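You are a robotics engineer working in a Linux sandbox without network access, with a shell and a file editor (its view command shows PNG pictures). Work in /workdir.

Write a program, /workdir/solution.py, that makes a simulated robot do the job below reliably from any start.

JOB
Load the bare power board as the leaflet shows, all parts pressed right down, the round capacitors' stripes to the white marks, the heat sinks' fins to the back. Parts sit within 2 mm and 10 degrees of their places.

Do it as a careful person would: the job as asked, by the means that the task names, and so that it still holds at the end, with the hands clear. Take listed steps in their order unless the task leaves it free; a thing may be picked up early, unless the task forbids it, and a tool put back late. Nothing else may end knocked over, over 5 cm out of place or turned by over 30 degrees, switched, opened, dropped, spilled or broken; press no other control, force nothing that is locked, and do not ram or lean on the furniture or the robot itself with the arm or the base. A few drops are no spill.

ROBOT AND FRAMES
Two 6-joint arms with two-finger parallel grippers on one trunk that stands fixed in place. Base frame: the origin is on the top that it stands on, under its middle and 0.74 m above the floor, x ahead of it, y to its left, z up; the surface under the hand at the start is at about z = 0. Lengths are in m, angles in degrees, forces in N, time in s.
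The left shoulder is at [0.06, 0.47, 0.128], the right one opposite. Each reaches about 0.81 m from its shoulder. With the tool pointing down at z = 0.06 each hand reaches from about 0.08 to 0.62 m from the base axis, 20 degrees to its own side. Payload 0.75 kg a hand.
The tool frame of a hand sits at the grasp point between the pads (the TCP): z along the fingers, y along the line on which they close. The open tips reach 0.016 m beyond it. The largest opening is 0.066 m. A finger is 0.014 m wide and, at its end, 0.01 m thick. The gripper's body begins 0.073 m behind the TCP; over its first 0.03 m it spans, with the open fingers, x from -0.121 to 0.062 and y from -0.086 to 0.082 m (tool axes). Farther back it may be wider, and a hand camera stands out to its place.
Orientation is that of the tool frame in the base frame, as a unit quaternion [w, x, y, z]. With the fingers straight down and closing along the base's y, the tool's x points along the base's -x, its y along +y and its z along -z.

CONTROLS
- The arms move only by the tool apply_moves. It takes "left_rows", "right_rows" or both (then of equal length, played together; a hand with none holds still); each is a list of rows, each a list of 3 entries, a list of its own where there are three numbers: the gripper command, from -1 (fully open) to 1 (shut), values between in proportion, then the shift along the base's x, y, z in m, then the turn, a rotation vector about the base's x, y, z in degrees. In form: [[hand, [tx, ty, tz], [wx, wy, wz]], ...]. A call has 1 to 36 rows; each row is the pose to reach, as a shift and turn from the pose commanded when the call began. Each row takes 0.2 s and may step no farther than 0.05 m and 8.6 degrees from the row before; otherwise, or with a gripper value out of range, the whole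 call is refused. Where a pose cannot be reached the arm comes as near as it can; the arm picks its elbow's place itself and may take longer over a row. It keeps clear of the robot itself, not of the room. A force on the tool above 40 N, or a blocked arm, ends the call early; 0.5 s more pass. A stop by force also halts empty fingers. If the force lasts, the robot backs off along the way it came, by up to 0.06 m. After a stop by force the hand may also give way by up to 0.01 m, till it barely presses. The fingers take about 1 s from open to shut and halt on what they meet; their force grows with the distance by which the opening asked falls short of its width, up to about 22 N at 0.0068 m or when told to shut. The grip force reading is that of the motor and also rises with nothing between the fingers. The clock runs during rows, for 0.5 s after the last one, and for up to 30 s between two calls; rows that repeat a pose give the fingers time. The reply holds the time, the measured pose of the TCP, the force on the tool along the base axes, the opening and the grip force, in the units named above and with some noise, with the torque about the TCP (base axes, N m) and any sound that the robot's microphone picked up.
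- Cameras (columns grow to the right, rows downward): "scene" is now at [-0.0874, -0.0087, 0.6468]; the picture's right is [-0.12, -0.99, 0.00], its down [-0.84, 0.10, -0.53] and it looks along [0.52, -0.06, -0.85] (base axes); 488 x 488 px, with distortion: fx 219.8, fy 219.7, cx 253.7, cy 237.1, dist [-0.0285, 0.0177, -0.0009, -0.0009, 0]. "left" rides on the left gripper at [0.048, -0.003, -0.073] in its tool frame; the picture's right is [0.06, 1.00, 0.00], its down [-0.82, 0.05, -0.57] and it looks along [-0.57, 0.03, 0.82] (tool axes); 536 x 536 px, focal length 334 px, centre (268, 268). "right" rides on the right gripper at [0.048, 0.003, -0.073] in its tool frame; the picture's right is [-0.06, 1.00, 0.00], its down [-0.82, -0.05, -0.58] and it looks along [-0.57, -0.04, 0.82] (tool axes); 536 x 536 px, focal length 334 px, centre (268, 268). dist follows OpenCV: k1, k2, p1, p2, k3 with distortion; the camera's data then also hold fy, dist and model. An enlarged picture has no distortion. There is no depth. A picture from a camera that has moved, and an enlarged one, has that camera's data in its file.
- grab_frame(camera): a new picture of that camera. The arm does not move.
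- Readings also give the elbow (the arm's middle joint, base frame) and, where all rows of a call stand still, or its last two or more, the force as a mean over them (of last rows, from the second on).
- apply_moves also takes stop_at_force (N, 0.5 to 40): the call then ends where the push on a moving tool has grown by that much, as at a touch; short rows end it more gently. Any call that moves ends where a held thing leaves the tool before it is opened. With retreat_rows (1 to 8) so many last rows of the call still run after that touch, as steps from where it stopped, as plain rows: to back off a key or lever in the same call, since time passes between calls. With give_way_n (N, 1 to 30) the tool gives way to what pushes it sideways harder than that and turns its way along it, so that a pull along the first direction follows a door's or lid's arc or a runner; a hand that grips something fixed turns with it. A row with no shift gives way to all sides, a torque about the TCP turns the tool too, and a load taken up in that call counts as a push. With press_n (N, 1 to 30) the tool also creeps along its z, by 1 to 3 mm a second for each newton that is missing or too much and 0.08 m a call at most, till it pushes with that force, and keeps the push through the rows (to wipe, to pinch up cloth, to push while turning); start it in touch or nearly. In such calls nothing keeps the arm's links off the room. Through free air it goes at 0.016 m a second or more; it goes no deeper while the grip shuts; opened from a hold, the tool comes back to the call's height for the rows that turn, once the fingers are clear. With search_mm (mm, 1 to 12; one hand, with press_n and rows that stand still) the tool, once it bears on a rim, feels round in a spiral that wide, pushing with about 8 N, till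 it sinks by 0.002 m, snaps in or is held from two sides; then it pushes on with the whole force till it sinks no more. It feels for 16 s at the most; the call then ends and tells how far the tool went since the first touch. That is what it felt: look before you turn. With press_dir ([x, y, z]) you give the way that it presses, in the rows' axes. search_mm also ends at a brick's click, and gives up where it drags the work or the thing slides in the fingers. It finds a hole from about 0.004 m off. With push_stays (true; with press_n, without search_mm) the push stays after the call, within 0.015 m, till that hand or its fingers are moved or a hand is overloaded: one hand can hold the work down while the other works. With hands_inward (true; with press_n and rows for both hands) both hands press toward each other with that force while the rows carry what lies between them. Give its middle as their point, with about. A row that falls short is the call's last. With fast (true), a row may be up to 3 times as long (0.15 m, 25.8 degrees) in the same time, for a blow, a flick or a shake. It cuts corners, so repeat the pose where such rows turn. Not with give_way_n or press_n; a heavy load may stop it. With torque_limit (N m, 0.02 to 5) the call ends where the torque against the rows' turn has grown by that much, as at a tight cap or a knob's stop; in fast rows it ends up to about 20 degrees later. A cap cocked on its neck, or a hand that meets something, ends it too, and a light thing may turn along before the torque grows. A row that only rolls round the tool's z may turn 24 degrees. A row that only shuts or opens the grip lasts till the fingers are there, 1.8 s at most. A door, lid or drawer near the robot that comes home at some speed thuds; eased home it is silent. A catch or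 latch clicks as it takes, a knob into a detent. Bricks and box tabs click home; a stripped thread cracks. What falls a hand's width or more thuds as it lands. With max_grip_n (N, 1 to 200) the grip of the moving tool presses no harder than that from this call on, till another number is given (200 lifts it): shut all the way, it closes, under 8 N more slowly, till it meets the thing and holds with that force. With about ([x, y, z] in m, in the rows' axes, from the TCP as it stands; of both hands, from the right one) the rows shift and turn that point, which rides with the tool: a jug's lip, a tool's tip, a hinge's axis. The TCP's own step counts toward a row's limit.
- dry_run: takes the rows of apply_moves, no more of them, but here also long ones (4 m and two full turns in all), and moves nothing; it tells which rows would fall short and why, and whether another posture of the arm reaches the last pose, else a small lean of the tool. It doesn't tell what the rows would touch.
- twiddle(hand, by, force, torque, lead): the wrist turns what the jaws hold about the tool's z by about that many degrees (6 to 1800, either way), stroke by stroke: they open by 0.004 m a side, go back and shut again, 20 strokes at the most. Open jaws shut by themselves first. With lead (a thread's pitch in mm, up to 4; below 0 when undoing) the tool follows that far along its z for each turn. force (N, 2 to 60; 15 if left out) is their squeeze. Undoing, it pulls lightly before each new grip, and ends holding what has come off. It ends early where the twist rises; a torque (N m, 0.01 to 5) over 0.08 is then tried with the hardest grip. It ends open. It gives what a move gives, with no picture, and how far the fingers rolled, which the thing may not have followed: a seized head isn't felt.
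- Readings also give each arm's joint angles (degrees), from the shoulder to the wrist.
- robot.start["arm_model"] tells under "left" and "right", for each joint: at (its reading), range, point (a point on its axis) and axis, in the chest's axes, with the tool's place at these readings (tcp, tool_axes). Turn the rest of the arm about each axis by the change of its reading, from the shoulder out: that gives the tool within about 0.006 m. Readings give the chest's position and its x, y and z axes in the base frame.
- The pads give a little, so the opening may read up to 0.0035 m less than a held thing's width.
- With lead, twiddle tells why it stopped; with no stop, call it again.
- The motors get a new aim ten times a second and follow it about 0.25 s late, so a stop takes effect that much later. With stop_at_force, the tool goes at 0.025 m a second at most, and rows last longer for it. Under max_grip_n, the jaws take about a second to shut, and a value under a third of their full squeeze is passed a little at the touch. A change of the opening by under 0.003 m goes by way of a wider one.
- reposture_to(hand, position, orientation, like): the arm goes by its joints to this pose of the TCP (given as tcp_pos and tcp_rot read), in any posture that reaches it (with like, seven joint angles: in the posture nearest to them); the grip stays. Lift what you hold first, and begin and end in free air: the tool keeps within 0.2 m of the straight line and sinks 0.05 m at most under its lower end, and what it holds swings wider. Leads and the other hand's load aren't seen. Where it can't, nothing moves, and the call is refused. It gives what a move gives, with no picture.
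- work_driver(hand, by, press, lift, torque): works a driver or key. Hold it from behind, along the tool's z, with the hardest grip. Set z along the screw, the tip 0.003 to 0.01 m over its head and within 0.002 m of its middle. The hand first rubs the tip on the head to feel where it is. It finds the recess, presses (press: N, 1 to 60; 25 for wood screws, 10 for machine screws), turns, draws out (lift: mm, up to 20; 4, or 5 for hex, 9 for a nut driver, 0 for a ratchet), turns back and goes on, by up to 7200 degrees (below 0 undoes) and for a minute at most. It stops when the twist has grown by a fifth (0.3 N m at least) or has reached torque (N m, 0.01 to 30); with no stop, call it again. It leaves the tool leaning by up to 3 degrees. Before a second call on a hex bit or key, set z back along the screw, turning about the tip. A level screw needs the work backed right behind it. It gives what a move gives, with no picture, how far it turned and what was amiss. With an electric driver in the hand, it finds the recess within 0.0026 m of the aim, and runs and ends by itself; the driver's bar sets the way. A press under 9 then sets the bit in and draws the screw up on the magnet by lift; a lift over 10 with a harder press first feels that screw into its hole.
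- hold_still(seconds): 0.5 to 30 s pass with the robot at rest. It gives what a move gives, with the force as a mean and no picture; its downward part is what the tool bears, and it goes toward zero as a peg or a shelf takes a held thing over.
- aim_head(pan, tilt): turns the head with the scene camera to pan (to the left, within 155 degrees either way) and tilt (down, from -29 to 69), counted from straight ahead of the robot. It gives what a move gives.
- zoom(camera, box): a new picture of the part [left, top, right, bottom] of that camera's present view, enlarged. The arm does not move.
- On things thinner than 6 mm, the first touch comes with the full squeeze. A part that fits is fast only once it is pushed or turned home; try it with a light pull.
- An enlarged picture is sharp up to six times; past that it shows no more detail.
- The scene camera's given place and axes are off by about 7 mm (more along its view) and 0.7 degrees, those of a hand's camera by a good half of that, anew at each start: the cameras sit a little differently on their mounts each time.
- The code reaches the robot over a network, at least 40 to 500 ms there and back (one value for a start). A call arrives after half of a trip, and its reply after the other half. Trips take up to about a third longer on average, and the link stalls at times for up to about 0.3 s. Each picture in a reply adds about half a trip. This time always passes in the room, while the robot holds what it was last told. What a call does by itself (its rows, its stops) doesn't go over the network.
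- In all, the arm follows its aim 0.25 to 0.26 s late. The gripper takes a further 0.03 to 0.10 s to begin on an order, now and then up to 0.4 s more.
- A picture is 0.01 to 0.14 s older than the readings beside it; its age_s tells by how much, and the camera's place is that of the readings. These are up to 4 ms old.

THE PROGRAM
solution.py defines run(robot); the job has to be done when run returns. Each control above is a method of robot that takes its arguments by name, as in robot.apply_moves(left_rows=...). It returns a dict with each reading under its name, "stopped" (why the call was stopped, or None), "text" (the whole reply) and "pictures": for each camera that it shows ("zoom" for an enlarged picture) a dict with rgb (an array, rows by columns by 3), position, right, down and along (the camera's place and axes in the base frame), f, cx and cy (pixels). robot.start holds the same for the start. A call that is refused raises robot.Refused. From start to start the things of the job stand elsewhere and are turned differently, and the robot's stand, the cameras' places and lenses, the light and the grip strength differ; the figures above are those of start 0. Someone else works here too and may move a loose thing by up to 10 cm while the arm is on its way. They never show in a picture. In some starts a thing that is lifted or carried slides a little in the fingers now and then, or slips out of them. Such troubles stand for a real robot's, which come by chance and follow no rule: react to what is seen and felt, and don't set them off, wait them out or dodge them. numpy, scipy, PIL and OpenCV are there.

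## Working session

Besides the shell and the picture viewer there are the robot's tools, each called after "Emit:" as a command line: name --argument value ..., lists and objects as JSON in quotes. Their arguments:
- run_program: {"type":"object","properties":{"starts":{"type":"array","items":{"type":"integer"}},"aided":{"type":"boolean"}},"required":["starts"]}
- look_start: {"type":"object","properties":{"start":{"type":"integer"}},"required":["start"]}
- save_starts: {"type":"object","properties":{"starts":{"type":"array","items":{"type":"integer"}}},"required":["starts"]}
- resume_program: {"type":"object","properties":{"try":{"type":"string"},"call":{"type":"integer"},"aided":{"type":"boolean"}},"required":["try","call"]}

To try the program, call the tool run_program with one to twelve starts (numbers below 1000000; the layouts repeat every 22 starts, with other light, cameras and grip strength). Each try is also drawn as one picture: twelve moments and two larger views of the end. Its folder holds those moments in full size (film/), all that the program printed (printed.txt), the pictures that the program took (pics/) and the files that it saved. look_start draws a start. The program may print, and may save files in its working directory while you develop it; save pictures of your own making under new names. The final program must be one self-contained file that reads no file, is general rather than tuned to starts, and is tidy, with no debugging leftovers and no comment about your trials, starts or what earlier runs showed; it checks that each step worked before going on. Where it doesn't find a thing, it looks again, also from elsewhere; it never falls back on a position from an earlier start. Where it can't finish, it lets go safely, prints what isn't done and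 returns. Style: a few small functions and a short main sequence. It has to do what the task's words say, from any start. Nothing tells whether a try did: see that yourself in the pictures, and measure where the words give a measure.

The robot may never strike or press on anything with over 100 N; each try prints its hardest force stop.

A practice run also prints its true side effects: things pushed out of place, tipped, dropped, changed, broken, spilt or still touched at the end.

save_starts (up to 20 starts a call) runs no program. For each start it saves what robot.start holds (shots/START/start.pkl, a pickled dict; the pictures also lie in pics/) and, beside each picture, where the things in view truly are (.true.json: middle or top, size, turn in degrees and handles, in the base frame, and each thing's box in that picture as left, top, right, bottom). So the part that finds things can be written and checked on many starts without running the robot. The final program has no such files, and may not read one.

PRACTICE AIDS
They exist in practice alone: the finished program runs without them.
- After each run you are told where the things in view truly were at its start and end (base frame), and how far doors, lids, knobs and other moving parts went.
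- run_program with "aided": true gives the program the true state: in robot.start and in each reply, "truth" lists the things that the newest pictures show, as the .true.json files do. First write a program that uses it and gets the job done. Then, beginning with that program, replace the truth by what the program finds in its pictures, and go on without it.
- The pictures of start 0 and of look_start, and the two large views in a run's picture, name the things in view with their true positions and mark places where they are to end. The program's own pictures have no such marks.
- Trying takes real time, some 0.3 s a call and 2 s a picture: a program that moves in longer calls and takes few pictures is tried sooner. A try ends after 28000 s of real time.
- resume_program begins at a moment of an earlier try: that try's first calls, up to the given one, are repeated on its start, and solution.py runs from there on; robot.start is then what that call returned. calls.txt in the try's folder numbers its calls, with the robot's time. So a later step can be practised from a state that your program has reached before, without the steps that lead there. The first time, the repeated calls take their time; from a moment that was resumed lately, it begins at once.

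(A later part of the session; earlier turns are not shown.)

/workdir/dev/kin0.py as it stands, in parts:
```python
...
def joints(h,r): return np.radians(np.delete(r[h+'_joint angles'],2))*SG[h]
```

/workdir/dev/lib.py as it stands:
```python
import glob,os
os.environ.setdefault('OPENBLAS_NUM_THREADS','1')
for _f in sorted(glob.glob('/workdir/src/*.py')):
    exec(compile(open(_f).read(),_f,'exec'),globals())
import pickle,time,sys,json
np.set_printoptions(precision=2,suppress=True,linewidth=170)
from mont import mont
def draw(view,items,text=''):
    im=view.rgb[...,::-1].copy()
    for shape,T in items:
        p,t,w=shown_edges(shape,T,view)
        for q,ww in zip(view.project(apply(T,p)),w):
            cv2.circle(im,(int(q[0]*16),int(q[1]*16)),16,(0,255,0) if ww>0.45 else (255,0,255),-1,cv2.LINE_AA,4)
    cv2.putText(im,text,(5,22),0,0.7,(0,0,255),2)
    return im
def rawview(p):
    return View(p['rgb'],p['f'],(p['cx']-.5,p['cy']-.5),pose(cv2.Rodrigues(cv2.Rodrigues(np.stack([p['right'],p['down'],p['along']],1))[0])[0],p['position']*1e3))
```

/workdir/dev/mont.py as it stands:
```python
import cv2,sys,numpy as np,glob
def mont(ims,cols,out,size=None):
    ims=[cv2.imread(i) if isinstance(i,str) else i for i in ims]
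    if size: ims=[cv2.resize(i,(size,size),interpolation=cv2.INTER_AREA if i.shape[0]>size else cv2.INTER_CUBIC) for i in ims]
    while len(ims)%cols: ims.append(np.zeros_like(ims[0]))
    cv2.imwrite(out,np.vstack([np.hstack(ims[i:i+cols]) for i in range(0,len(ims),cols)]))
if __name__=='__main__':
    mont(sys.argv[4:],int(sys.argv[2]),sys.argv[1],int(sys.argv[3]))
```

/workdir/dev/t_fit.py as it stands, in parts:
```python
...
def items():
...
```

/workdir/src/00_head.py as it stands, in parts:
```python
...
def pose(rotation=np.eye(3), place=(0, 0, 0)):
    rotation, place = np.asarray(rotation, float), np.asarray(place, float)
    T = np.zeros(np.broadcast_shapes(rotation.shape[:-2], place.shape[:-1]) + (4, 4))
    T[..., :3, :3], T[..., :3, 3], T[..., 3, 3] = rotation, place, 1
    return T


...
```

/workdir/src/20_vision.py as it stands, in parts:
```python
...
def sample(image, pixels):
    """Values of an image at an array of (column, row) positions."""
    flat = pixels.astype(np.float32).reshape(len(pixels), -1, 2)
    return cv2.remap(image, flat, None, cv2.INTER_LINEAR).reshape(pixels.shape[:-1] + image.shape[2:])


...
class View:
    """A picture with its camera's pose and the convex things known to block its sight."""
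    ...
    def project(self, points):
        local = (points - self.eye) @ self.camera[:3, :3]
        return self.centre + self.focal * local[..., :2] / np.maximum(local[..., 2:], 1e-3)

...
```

```bash
cd /workdir && cat > dev/st2.py <<'E'
import pickle,sys,numpy as np
sys.path.insert(0,'dev'); from kin0 import *
np.set_printoptions(precision=2,suppress=True,linewidth=200)
for s in(1,8):
    mv,b=pickle.load(open(f'runs/009_start{s}/moves.pkl','rb')); h='left'
    for i,(hh,qc,r,tag) in enumerate(mv[2:]):
        q=ik(h,np.array(r[h+'_tcp_pos'])-[0,0,.00035],fk(h,joints(h,r))[1])[0]
        if i==0: q0=q; c0=qc
        if s==8 and (tag in('step',) and i%2 or tag=='hold'): continue
        if i<43: print(tag[:4],'%.1f'%r['time'],'%.1f'%np.degrees(qc-c0)[0],np.degrees(q-q0),np.array(r[h+'_contact_force']))
        else: print(tag[:4],'%.1f'%r['time'],'%.0f'%(fk(h,qc)[0][2]*1e3),np.array(r[h+'_tcp_pos'])*1e3,np.degrees(q-qc),np.array(r[h+'_contact_force']))
E
python3 dev/st2.py
```

```text
arri 7.3 0.0 [0. 0. 0. 0. 0. 0.] [-4.7  7.5 -1.2]
hold 8.2 0.0 [ 0.01  0.14 -0.21  0.    0.07 -0.09] [-4.4  6.4 -0.3]
hold 9.1 0.0 [ 0.01  0.14 -0.22  0.    0.08 -0.09] [-4.4  6.2 -0.1]
hold 10.0 0.0 [ 0.03  0.11 -0.17  0.   -0.03 -0.07] [-5.3  6.3  0.2]
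hold 10.9 0.0 [ 0.03  0.2  -0.33  0.    0.12 -0.07] [-4.5  4.7  0. ]
hold 11.8 0.0 [ 0.03  0.23 -0.38  0.    0.16 -0.07] [-4.3  5.5 -0.3]
step 12.7 0.2 [ 0.21  0.24 -0.39  0.2  -0.15 -0.19] [ 1.7 -1.8  2.6]
step 13.7 0.4 [ 0.42  0.33 -0.09  0.5  -0.25  0.02] [-0.3  0.6  1.3]
step 14.6 0.6 [ 0.75  0.39  0.34  0.5  -0.23  0.35] [-2.   1.4  0.9]
step 15.5 0.8 [ 0.77  0.52  0.76  0.9  -0.07  0.37] [ 0.3 -1.7  2.1]
step 16.4 1.0 [1.13 0.63 1.   0.9  0.07 0.72] [ 0.  -1.5  3.5]
step 17.3 1.2 [1.19 0.82 1.13 1.3  0.35 0.69] [ 0.6 -0.6  2.2]
step 18.3 1.4 [1.62 1.25 1.17 1.3  0.87 1.22] [-1.2  1.1  0.6]
step 19.3 1.6 [1.59 1.43 1.21 1.7  1.06 1.18] [-1.4  1.5  1.1]
step 20.2 1.8 [1.99 1.53 1.38 1.7  1.19 1.5 ] [ 0.9 -0.8  2.9]
step 21.1 2.0 [1.99 1.69 1.68 2.1  1.14 1.59] [ 0.1 -0.5  1.8]
step 22.0 2.2 [2.42 1.83 1.97 2.1  1.29 2.01] [1.3 0.3 2.5]
step 22.9 2.4 [2.42 2.28 1.98 2.4  1.84 2.12] [-0.7  0.   1.7]
step 23.9 2.2 [2.42 2.28 1.99 2.4  1.83 2.02] [ 1.1 -0.4  1.7]
step 24.8 2.0 [2.29 2.29 1.99 2.3  1.61 1.99] [-0.7  1.4  1. ]
step 25.7 1.8 [2.09 2.35 1.69 2.1  1.55 1.4 ] [-0.2  0.6 -0.2]
step 26.6 1.6 [1.91 2.26 1.81 2.   1.13 1.31] [-2.1  2.2 -1.2]
step 27.6 1.4 [1.87 2.29 1.28 1.5  1.24 1.17] [ 0.2 -0.3 -0.6]
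step 28.6 1.2 [1.43 2.29 1.21 1.6  0.9  0.73] [ 1.6 -2.2 -1.2]
step 29.5 1.0 [1.46 2.23 1.31 1.21 0.56 0.86] [ 1.2 -1.1 -3.6]
step 30.4 0.8 [1.11 2.16 1.25 1.   0.39 0.61] [ 2.1 -2.8 -3.7]
step 31.3 0.6 [0.97 1.98 0.9  0.8  0.12 0.47] [ 3.4 -4.6 -1.8]
step 32.2 0.4 [0.8  1.92 0.65 0.6  0.03 0.4 ] [ 1.  -2.3 -4.4]
step 33.1 0.2 [0.51 1.87 0.22 0.4  0.11 0.21] [ 1.4 -2.5 -4.3]
step 34.0 0.0 [ 0.33  1.38  0.21  0.3  -0.49 -0.47] [ 3.9 -5.3 -2.6]
step 35.0 -0.2 [ 0.18  1.17 -0.04  0.1  -0.64 -0.62] [ 3.4 -4.7 -1.8]
step 35.9 -0.4 [-0.15  0.99 -0.09 -0.   -0.89 -0.95] [ 4.  -4.1 -2.6]
hold 36.8 -0.4 [-0.15  1.   -0.17 -0.   -0.83 -0.95] [ 3.4 -3.6 -1.9]
hold 37.7 -0.4 [-0.15  1.06 -0.31 -0.   -0.75 -0.95] [ 3.8 -4.3 -2.8]
hold 38.7 -0.4 [-0.15  1.07 -0.4   0.   -0.66 -0.95] [ 3.7 -4.3 -2.5]
big 39.6 1.6 [1.99 1.29 1.23 1.3  0.78 1.39] [ 1.6 -0.2  1.3]
hold 40.5 1.6 [2.01 1.29 1.35 1.3  0.75 1.41] [-0.1 -0.8  1.5]
big 41.4 -0.4 [-0.3   1.02 -0.03  0.   -0.69 -0.7 ] [ 1.  -1.5 -4.1]
hold 42.4 -0.4 [-0.33  0.99 -0.09 -0.   -0.69 -0.73] [ 1.3 -0.9 -3.3]
big 43.3 1.6 [1.81 1.17 1.31 1.6  0.81 1.  ] [-0.2  0.4  1.4]
hold 44.2 1.6 [1.82 1.15 1.43 1.7  0.82 1.01] [ 0.5 -0.9  1.9]
big 45.3 -0.4 [-0.31  1.05 -0.42  0.   -0.43 -0.61] [ 3.1 -2.2 -2.9]
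hold 46.3 -0.4 [-0.3   0.99 -0.47 -0.1  -0.62 -0.7 ] [ 2.1 -4.2 -1.7]
up 47.2 130 [336.2  92.4 117.9] [-0.12  0.6   1.46 -0.2  -0.67  0.08] [ 0.3 -1.4 -3.7]
down 48.3 75 [337.2  91.6  80.6] [-0.08 -1.27  1.04 -0.2  -0.37  0.02] [-0.3 -1.7  2.3]
down 49.2 70 [336.7  92.2  76. ] [-0.08 -1.51  1.37 -0.2  -0.55  0.02] [ 0.1 -0.2  2.4]
down 50.2 67 [337.2  92.   72.4] [-0.05 -1.39  1.29 -0.2  -0.6   0.15] [-0.3 -1.1  3.1]
down 51.1 64 [337.5  91.6  69.2] [-0.05 -1.23  1.06 -0.2  -0.43  0.15] [ 1.  -1.8  2.8]
down 52.0 61 [337.4  91.6  65.7] [-0.06 -1.21  1.13 -0.2  -0.52  0.14] [ 0.8 -1.7  3.6]
down 52.9 58 [337.3  91.8  63.5] [-0.06 -1.24  1.03 -0.2  -0.29  0.14] [ 0.3 -1.8  3.7]
down 53.8 55 [337.8  91.6  61. ] [-0.02 -1.26  0.96 -0.2  -0.3   0.18] [ 0.1 -0.3  3.3]
down 54.7 52 [337.8  91.4  57.8] [-0.04 -1.22  0.94 -0.2  -0.32  0.16] [-0.5 -0.8  3.3]
down 55.6 49 [337.6  91.8  55.2] [-0.03 -1.33  1.05 -0.2  -0.32  0.17] [ 0.9 -1.3  3.8]
down 56.5 46 [338.1  91.5  52.2] [ 0.   -1.24  0.89 -0.2  -0.26  0.2 ] [ 0.7 -0.3  6.6]
down 57.5 43 [338.1  91.5  52.1] [ 0.   -1.46  0.67 -0.2   0.19  0.2 ] [ 0.8 -1.2 13.6]
down 58.5 40 [338.1  91.5  52. ] [ 0.   -1.81  0.67 -0.2   0.34  0.2 ] [-0.9  0.8 16.7]
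down 59.4 37 [338.1  91.5  52. ] [ 0.   -2.18  0.67 -0.2   0.51  0.2 ] [-3.   4.  19.6]
down 60.3 34 [338.1  91.5  51.9] [ 0.   -2.54  0.68 -0.2   0.66  0.2 ] [-3.8  5.2 23.8]
down 61.2 31 [338.2  91.4  51.9] [ 0.   -2.82  0.54 -0.2   0.98  0.2 ] [-5.6  6.9 28.9]
up 62.1 75 [335.1  95.5  62.5] [-0.    0.4   1.95 -0.2  -0.95  0.2 ] [ 1.1 -0.9 -5.4]
pres 65.8 75 [338.1  91.6  52. ] [ 0.01  0.72  3.57 -0.2  -4.98  0.11] [-2.6  2.9 10.1]
hold 66.8 75 [338.1  91.6  52. ] [ 0.01  0.72  3.57 -0.2  -4.98  0.11] [-1.9  2.5  9.4]
pres 69.3 75 [338.2  91.5  51.8] [ 0.01  0.57  3.86 -0.2  -5.43  0.11] [-5.4  6.8 20.2]
hold 70.2 75 [338.2  91.5  51.8] [ 0.01  0.57  3.86 -0.2  -5.43  0.11] [-4.3  7.1 21.1]
up 71.3 130 [336.4  93.5  78.5] [-0.02  2.4   6.32 -0.2  -7.42  0.18] [ 0.8 -0.9 -5.4]
arri 7.6 0.0 [0. 0. 0. 0. 0. 0.] [-5.7  6.9 -1. ]
step 13.9 0.2 [ 0.24  0.18 -0.22  0.1  -0.47  0.14] [ 1.  -1.3  2. ]
step 16.1 0.6 [ 0.49  0.5   0.38  0.5  -0.58  0.48] [ 0.8 -0.8  2.6]
step 18.2 1.0 [0.83 1.08 0.65 0.9  0.17 0.83] [-2.2  2.8  0.6]
step 20.3 1.4 [1.4  1.47 1.17 1.2  0.46 1.5 ] [-3.   3.8  0.3]
step 22.4 1.8 [1.8  1.57 1.86 1.6  0.37 1.9 ] [ 1.1 -0.2  2.5]
step 24.6 2.2 [2.23 2.22 1.9  2.01 1.08 2.33] [-0.7  0.9  1.1]
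step 26.9 2.2 [2.44 2.51 1.95 2.11 1.84 2.54] [-1.6  2.   1. ]
step 28.9 1.8 [2.16 2.49 1.91 1.9  1.41 2.26] [-2.5  3.2 -0.7]
step 31.0 1.4 [1.65 2.5  1.63 1.5  0.88 1.35] [-2.   2.8 -2.2]
step 33.1 1.0 [1.15 2.46 1.36 1.1  0.27 0.85] [ 1.2  0.3 -3. ]
step 35.1 0.6 [0.75 2.34 0.64 0.7  0.12 0.35] [ 2.3 -0.5 -3.4]
step 37.2 0.2 [ 0.59  1.9   0.46  0.1  -0.36  0.29] [ 1.8 -2.  -3.3]
step 39.5 -0.2 [ 0.19  1.23  0.16 -0.3  -0.99 -0.11] [ 2.7 -3.1 -1.9]
big 44.8 1.6 [1.81 1.44 1.08 1.2  0.58 1.61] [0.1 0.2 2. ]
big 47.0 -0.4 [-0.23  1.22 -0.24 -0.4  -0.88 -0.43] [ 1.8 -3.5 -2.5]
big 49.1 1.6 [1.86 1.56 1.15 1.3  0.59 1.56] [-0.5 -0.3  1.6]
big 51.1 -0.4 [-0.04  1.33 -0.19 -0.2  -0.83  0.06] [ 0.8 -2.7 -3.4]
up 53.2 130 [338.4  92.7 119.6] [ 0.04  0.4   1.46  0.   -0.95  0.14] [ 0.  -0.4 -3.6]
down 54.5 75 [339.3  92.4  81.3] [ 0.1  -1.2   0.79  0.   -0.19  0.2 ] [ 0.6 -0.6  2.8]
down 55.6 70 [339.4  92.7  76. ] [ 0.1  -1.23  0.89  0.1  -0.27  0.2 ] [0.  0.  3.8]
down 56.6 67 [339.5  92.   72.8] [ 0.06 -1.17  0.84  0.1  -0.37  0.16] [ 0.9 -1.3  3.4]
down 57.7 64 [339.9  92.   69.6] [ 0.09 -1.05  0.68  0.1  -0.24  0.19] [ 0.4 -0.2  2.3]
down 58.8 61 [340.1  91.6  66.8] [ 0.09 -1.05  0.65  0.1  -0.3   0.19] [ 1.2 -0.6  2.3]
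down 59.8 58 [339.9  92.3  63.5] [ 0.12 -1.16  0.89  0.1  -0.43  0.22] [ 1.2 -1.4  3.5]
down 61.0 55 [340.1  91.8  60.3] [ 0.1  -1.05  0.76  0.1  -0.41  0.2 ] [ 0.4 -1.3  3.1]
down 62.0 52 [340.3  91.5  57.1] [ 0.1  -0.91  0.57  0.1  -0.25  0.2 ] [1.  0.2 3.3]
down 63.1 49 [339.8  92.   54.9] [ 0.09 -1.1   0.72  0.1  -0.22  0.19] [ 0.3 -1.2  3.5]
down 64.1 46 [340.1  91.7  52.3] [ 0.09 -1.06  0.57  0.1  -0.11  0.19] [ 0.9 -1.7  5.7]
down 65.2 43 [340.1  91.7  52.2] [ 0.09 -1.35  0.46  0.1   0.19  0.19] [ 1.6 -1.  13.7]
down 66.3 40 [340.1  91.7  52.2] [ 0.09 -1.77  0.56  0.1   0.21  0.19] [ 0.5  2.1 15.9]
down 67.3 37 [340.1  91.7  52.2] [ 0.09 -2.01  0.34  0.1   0.67  0.19] [-1.2  2.5 18.9]
down 68.4 34 [340.1  91.7  52.2] [ 0.09 -2.44  0.45  0.1   0.69  0.19] [-4.1  5.3 23.2]
down 69.6 31 [340.1  91.8  52.2] [ 0.1  -2.95  0.7   0.1   0.55  0.2 ] [-3.2  5.  28. ]
down 70.7 28 [340.2  91.7  52.2] [ 0.1  -3.17  0.46  0.1   1.02  0.2 ] [-6.2  9.8 29.1]
up 71.7 75 [336.6  96.   62.9] [ 0.06  0.33  1.98  0.1  -1.11  0.26] [ 0.7 -0.6 -5. ]
pres 75.6 75 [339.8  92.2  52.3] [ 0.1   0.67  3.59  0.1  -5.16  0.2 ] [-1.6  3.   9.5]
pres 79.4 75 [339.8  92.1  52.3] [ 0.09  0.56  3.78  0.1  -5.44  0.19] [-4.7  6.7 21.4]
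up 81.7 130 [338.   94.2  81.6] [ 0.07  2.15  6.11  0.1  -7.15  0.27] [ 0.4 -0.7 -4.1]
```

```bash
cd /workdir
python3 - <<'E'
import json,glob,pickle,numpy as np
np.set_printoptions(precision=6,suppress=True)
names={}
for s in range(20):
    T={}
    for f in glob.glob(f'shots/{s}/pics/*.true.json'):
        d=json.load(open(f)); d=d if isinstance(d,list) else d.get('things',d)
        for t in d:
            names.setdefault(t['name'],t)
            if not any(k in t['name'] for k in('capacitor','choke','header','transformer','heat','relay','rectifier')): T[t['name']]=t
    print(s,'; '.join(f"{k[:9]} {np.round(np.array(t.get('centre',t.get('top')))*1e3).astype(int).tolist()} {t.get('yaw')}" for k,t in sorted(T.items())))
for k,t in names.items(): print(k,t.get('size'))
p=pickle.load(open('shots/1/start.pkl','rb'))['pictures']['left']; print({k:v for k,v in p.items() if k!='rgb'})
L=pickle.load(open('runs/008_start1/log.pkl','rb')); print({k:v for k,v in L[3]['pic'].items() if k!='rgb'})
E
cd dev; python3 - <<'E'
from lib import *
D=pickle.load(open('/tmp/D.pkl','rb'))
k=(1,'left'); print(D[k][0].keys())
L=pickle.load(open('/workdir/runs/008_start1/log.pkl','rb'))
u,v=np.meshgrid(np.arange(-150,150,.2),np.arange(105,-150,-.2)); ims=[]
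for k in((1,'left'),(1,'right')):
  for e in D[k]:
    if e['tag']!='cal': continue
    V=View(L[e['idx']]['pic']['rgb'],333.5,(267.5,267.5),pose(e['Rc'],e['pc']*1e3))
    P=np.stack([350+v-2,15-u,40+0*u],-1); px=V.project(P); im=sample(V.rgb,px).astype(np.float32); im[((px<2)|(px>533)).any(-1)|(px[...,1]>400)]=np.nan; ims.append(im[::1,::1].astype(np.float16))
    if len(ims)>13: break
m=np.nanmedian(np.array(ims),0); cv2.imwrite('/tmp/b.png',np.nan_to_num(m)[...,::-1].astype(np.uint8))
E
```

```text
0 bare powe [350, -85, 26] -90.0
1 bare powe [350, 15, 26] -90.0
2 bare powe [350, 15, 26] -90.0
3 bare powe [350, -35, 26] -90.0
4 bare powe [350, 115, 26] -90.0
5 bare powe [358, 22, 26] 99.0; ceramic f [259, -196, 18] -167.0
6 bare powe [350, -185, 26] -90.0
7 bare powe [335, 124, 26] 80.0
8 bare powe [350, 15, 26] -90.0
9 bare powe [403, 23, 26] -88.0
10 bare powe [350, 15, 26] -90.0
11 bare powe [350, 115, 26] -90.0
12 bare powe [300, 165, 26] -90.0
13 bare powe [300, 65, 26] -90.0; ceramic f [433, 165, 10] 40.0; fuse cove [328, 295, 22] 120.0
14 bare powe [350, 115, 26] -90.0
15 bare powe [350, 65, 26] -90.0
16 bare powe [350, 15, 26] -90.0
17 bare powe [350, 15, 26] -90.0
18 bare powe [341, 105, 26] -90.0
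19 bare powe [350, 15, 26] -90.0; ceramic f [484, -44, 10] 164.0; fuse cove [398, 298, 22] -71.0
bare power board [0.29, 0.2, 0.038]
main transformer [0.04, 0.034, 0.035]
standby transformer [0.024, 0.02, 0.025]
output capacitor [0.016, 0.016, 0.03]
line choke [0.026, 0.018, 0.03]
ring choke [0.024, 0.014, 0.032]
mains capacitor [0.026, 0.011, 0.024]
relay [0.02, 0.016, 0.022]
bridge rectifier [0.022, 0.006, 0.024]
mains header [0.016, 0.01, 0.018]
output header [0.028, 0.01, 0.018]
heat sink [0.046, 0.016, 0.035]
reservoir capacitor [0.025, 0.025, 0.04]
ceramic fuse [0.03, 0.006, 0.006]
fuse cover [0.039, 0.015, 0.013]
{'position': array([0.2281, 0.0826, 0.344 ]), 'right': array([-0.056 ,  0.9984,  0.0142]), 'down': array([0.8207, 0.038 , 0.5701]), 'along': array([ 0.5687,  0.0435, -0.8214]), 'f': 333.5, 'cx': 268.0, 'cy': 268.0, 'age_s': 0.028}
{'position': array([0.27  , 0.0591, 0.215 ]), 'right': array([0.8324, 0.4928, 0.2534]), 'down': array([ 0.3362, -0.8126,  0.476 ]), 'along': array([ 0.4406, -0.311 , -0.8421]), 'f': 333.5, 'cx': 268.0, 'cy': 268.0, 'age_s': 0.024}
dict_keys(['Rc', 'pc', 'Rn', 'pn', 'read', 'qc', 'qprev', 'tag', 'n', 'idx', 'q', 'Rm', 'pm'])
```

View /tmp/b.png

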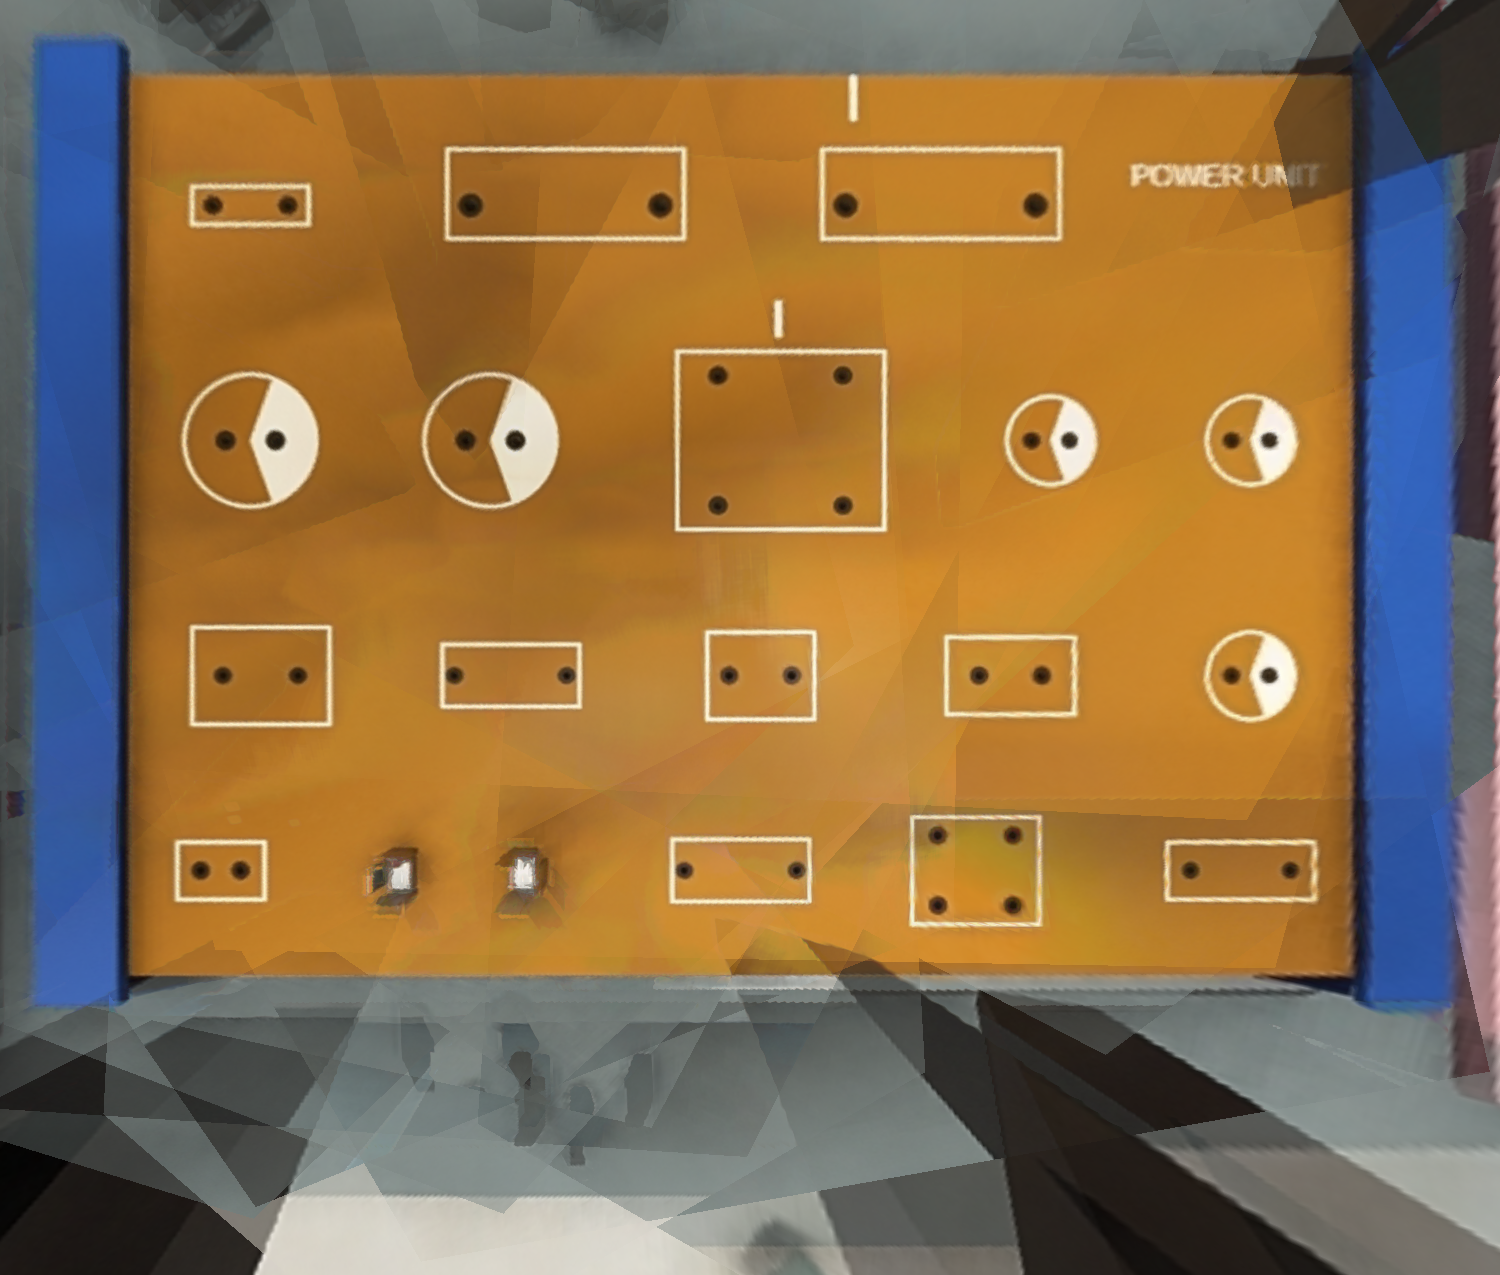

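```bash
cd /workdir/dev && python3 - <<'E'
from lib import *
A=[]
for s in (0,5,6,7,9,12,13,18):
    P=pickle.load(open(f'../shots/{s}/start.pkl','rb'))['pictures']
    for c in ('scene','left'):
        im=P[c]['rgb'][...,::-1].copy(); v=rawview(P[c])
        if c=='left':
          for x in range(100,800,100):
            for y in range(-600,601,100):
                q=v.project(np.array([x,y,0.])); 
                if 0<q[0]<536 and 0<q[1]<536: cv2.circle(im,tuple(q.astype(int)),2,(0,0,255),-1); cv2.putText(im,f'{x//100},{y//100}',tuple(q.astype(int)),0,.35,(0,255,255))
        cv2.putText(im,str(s),(5,25),0,.9,(0,0,255),2); A.append(im)
mont(A,4,'/tmp/a.png',480)
E
```

```text
(no output)
```

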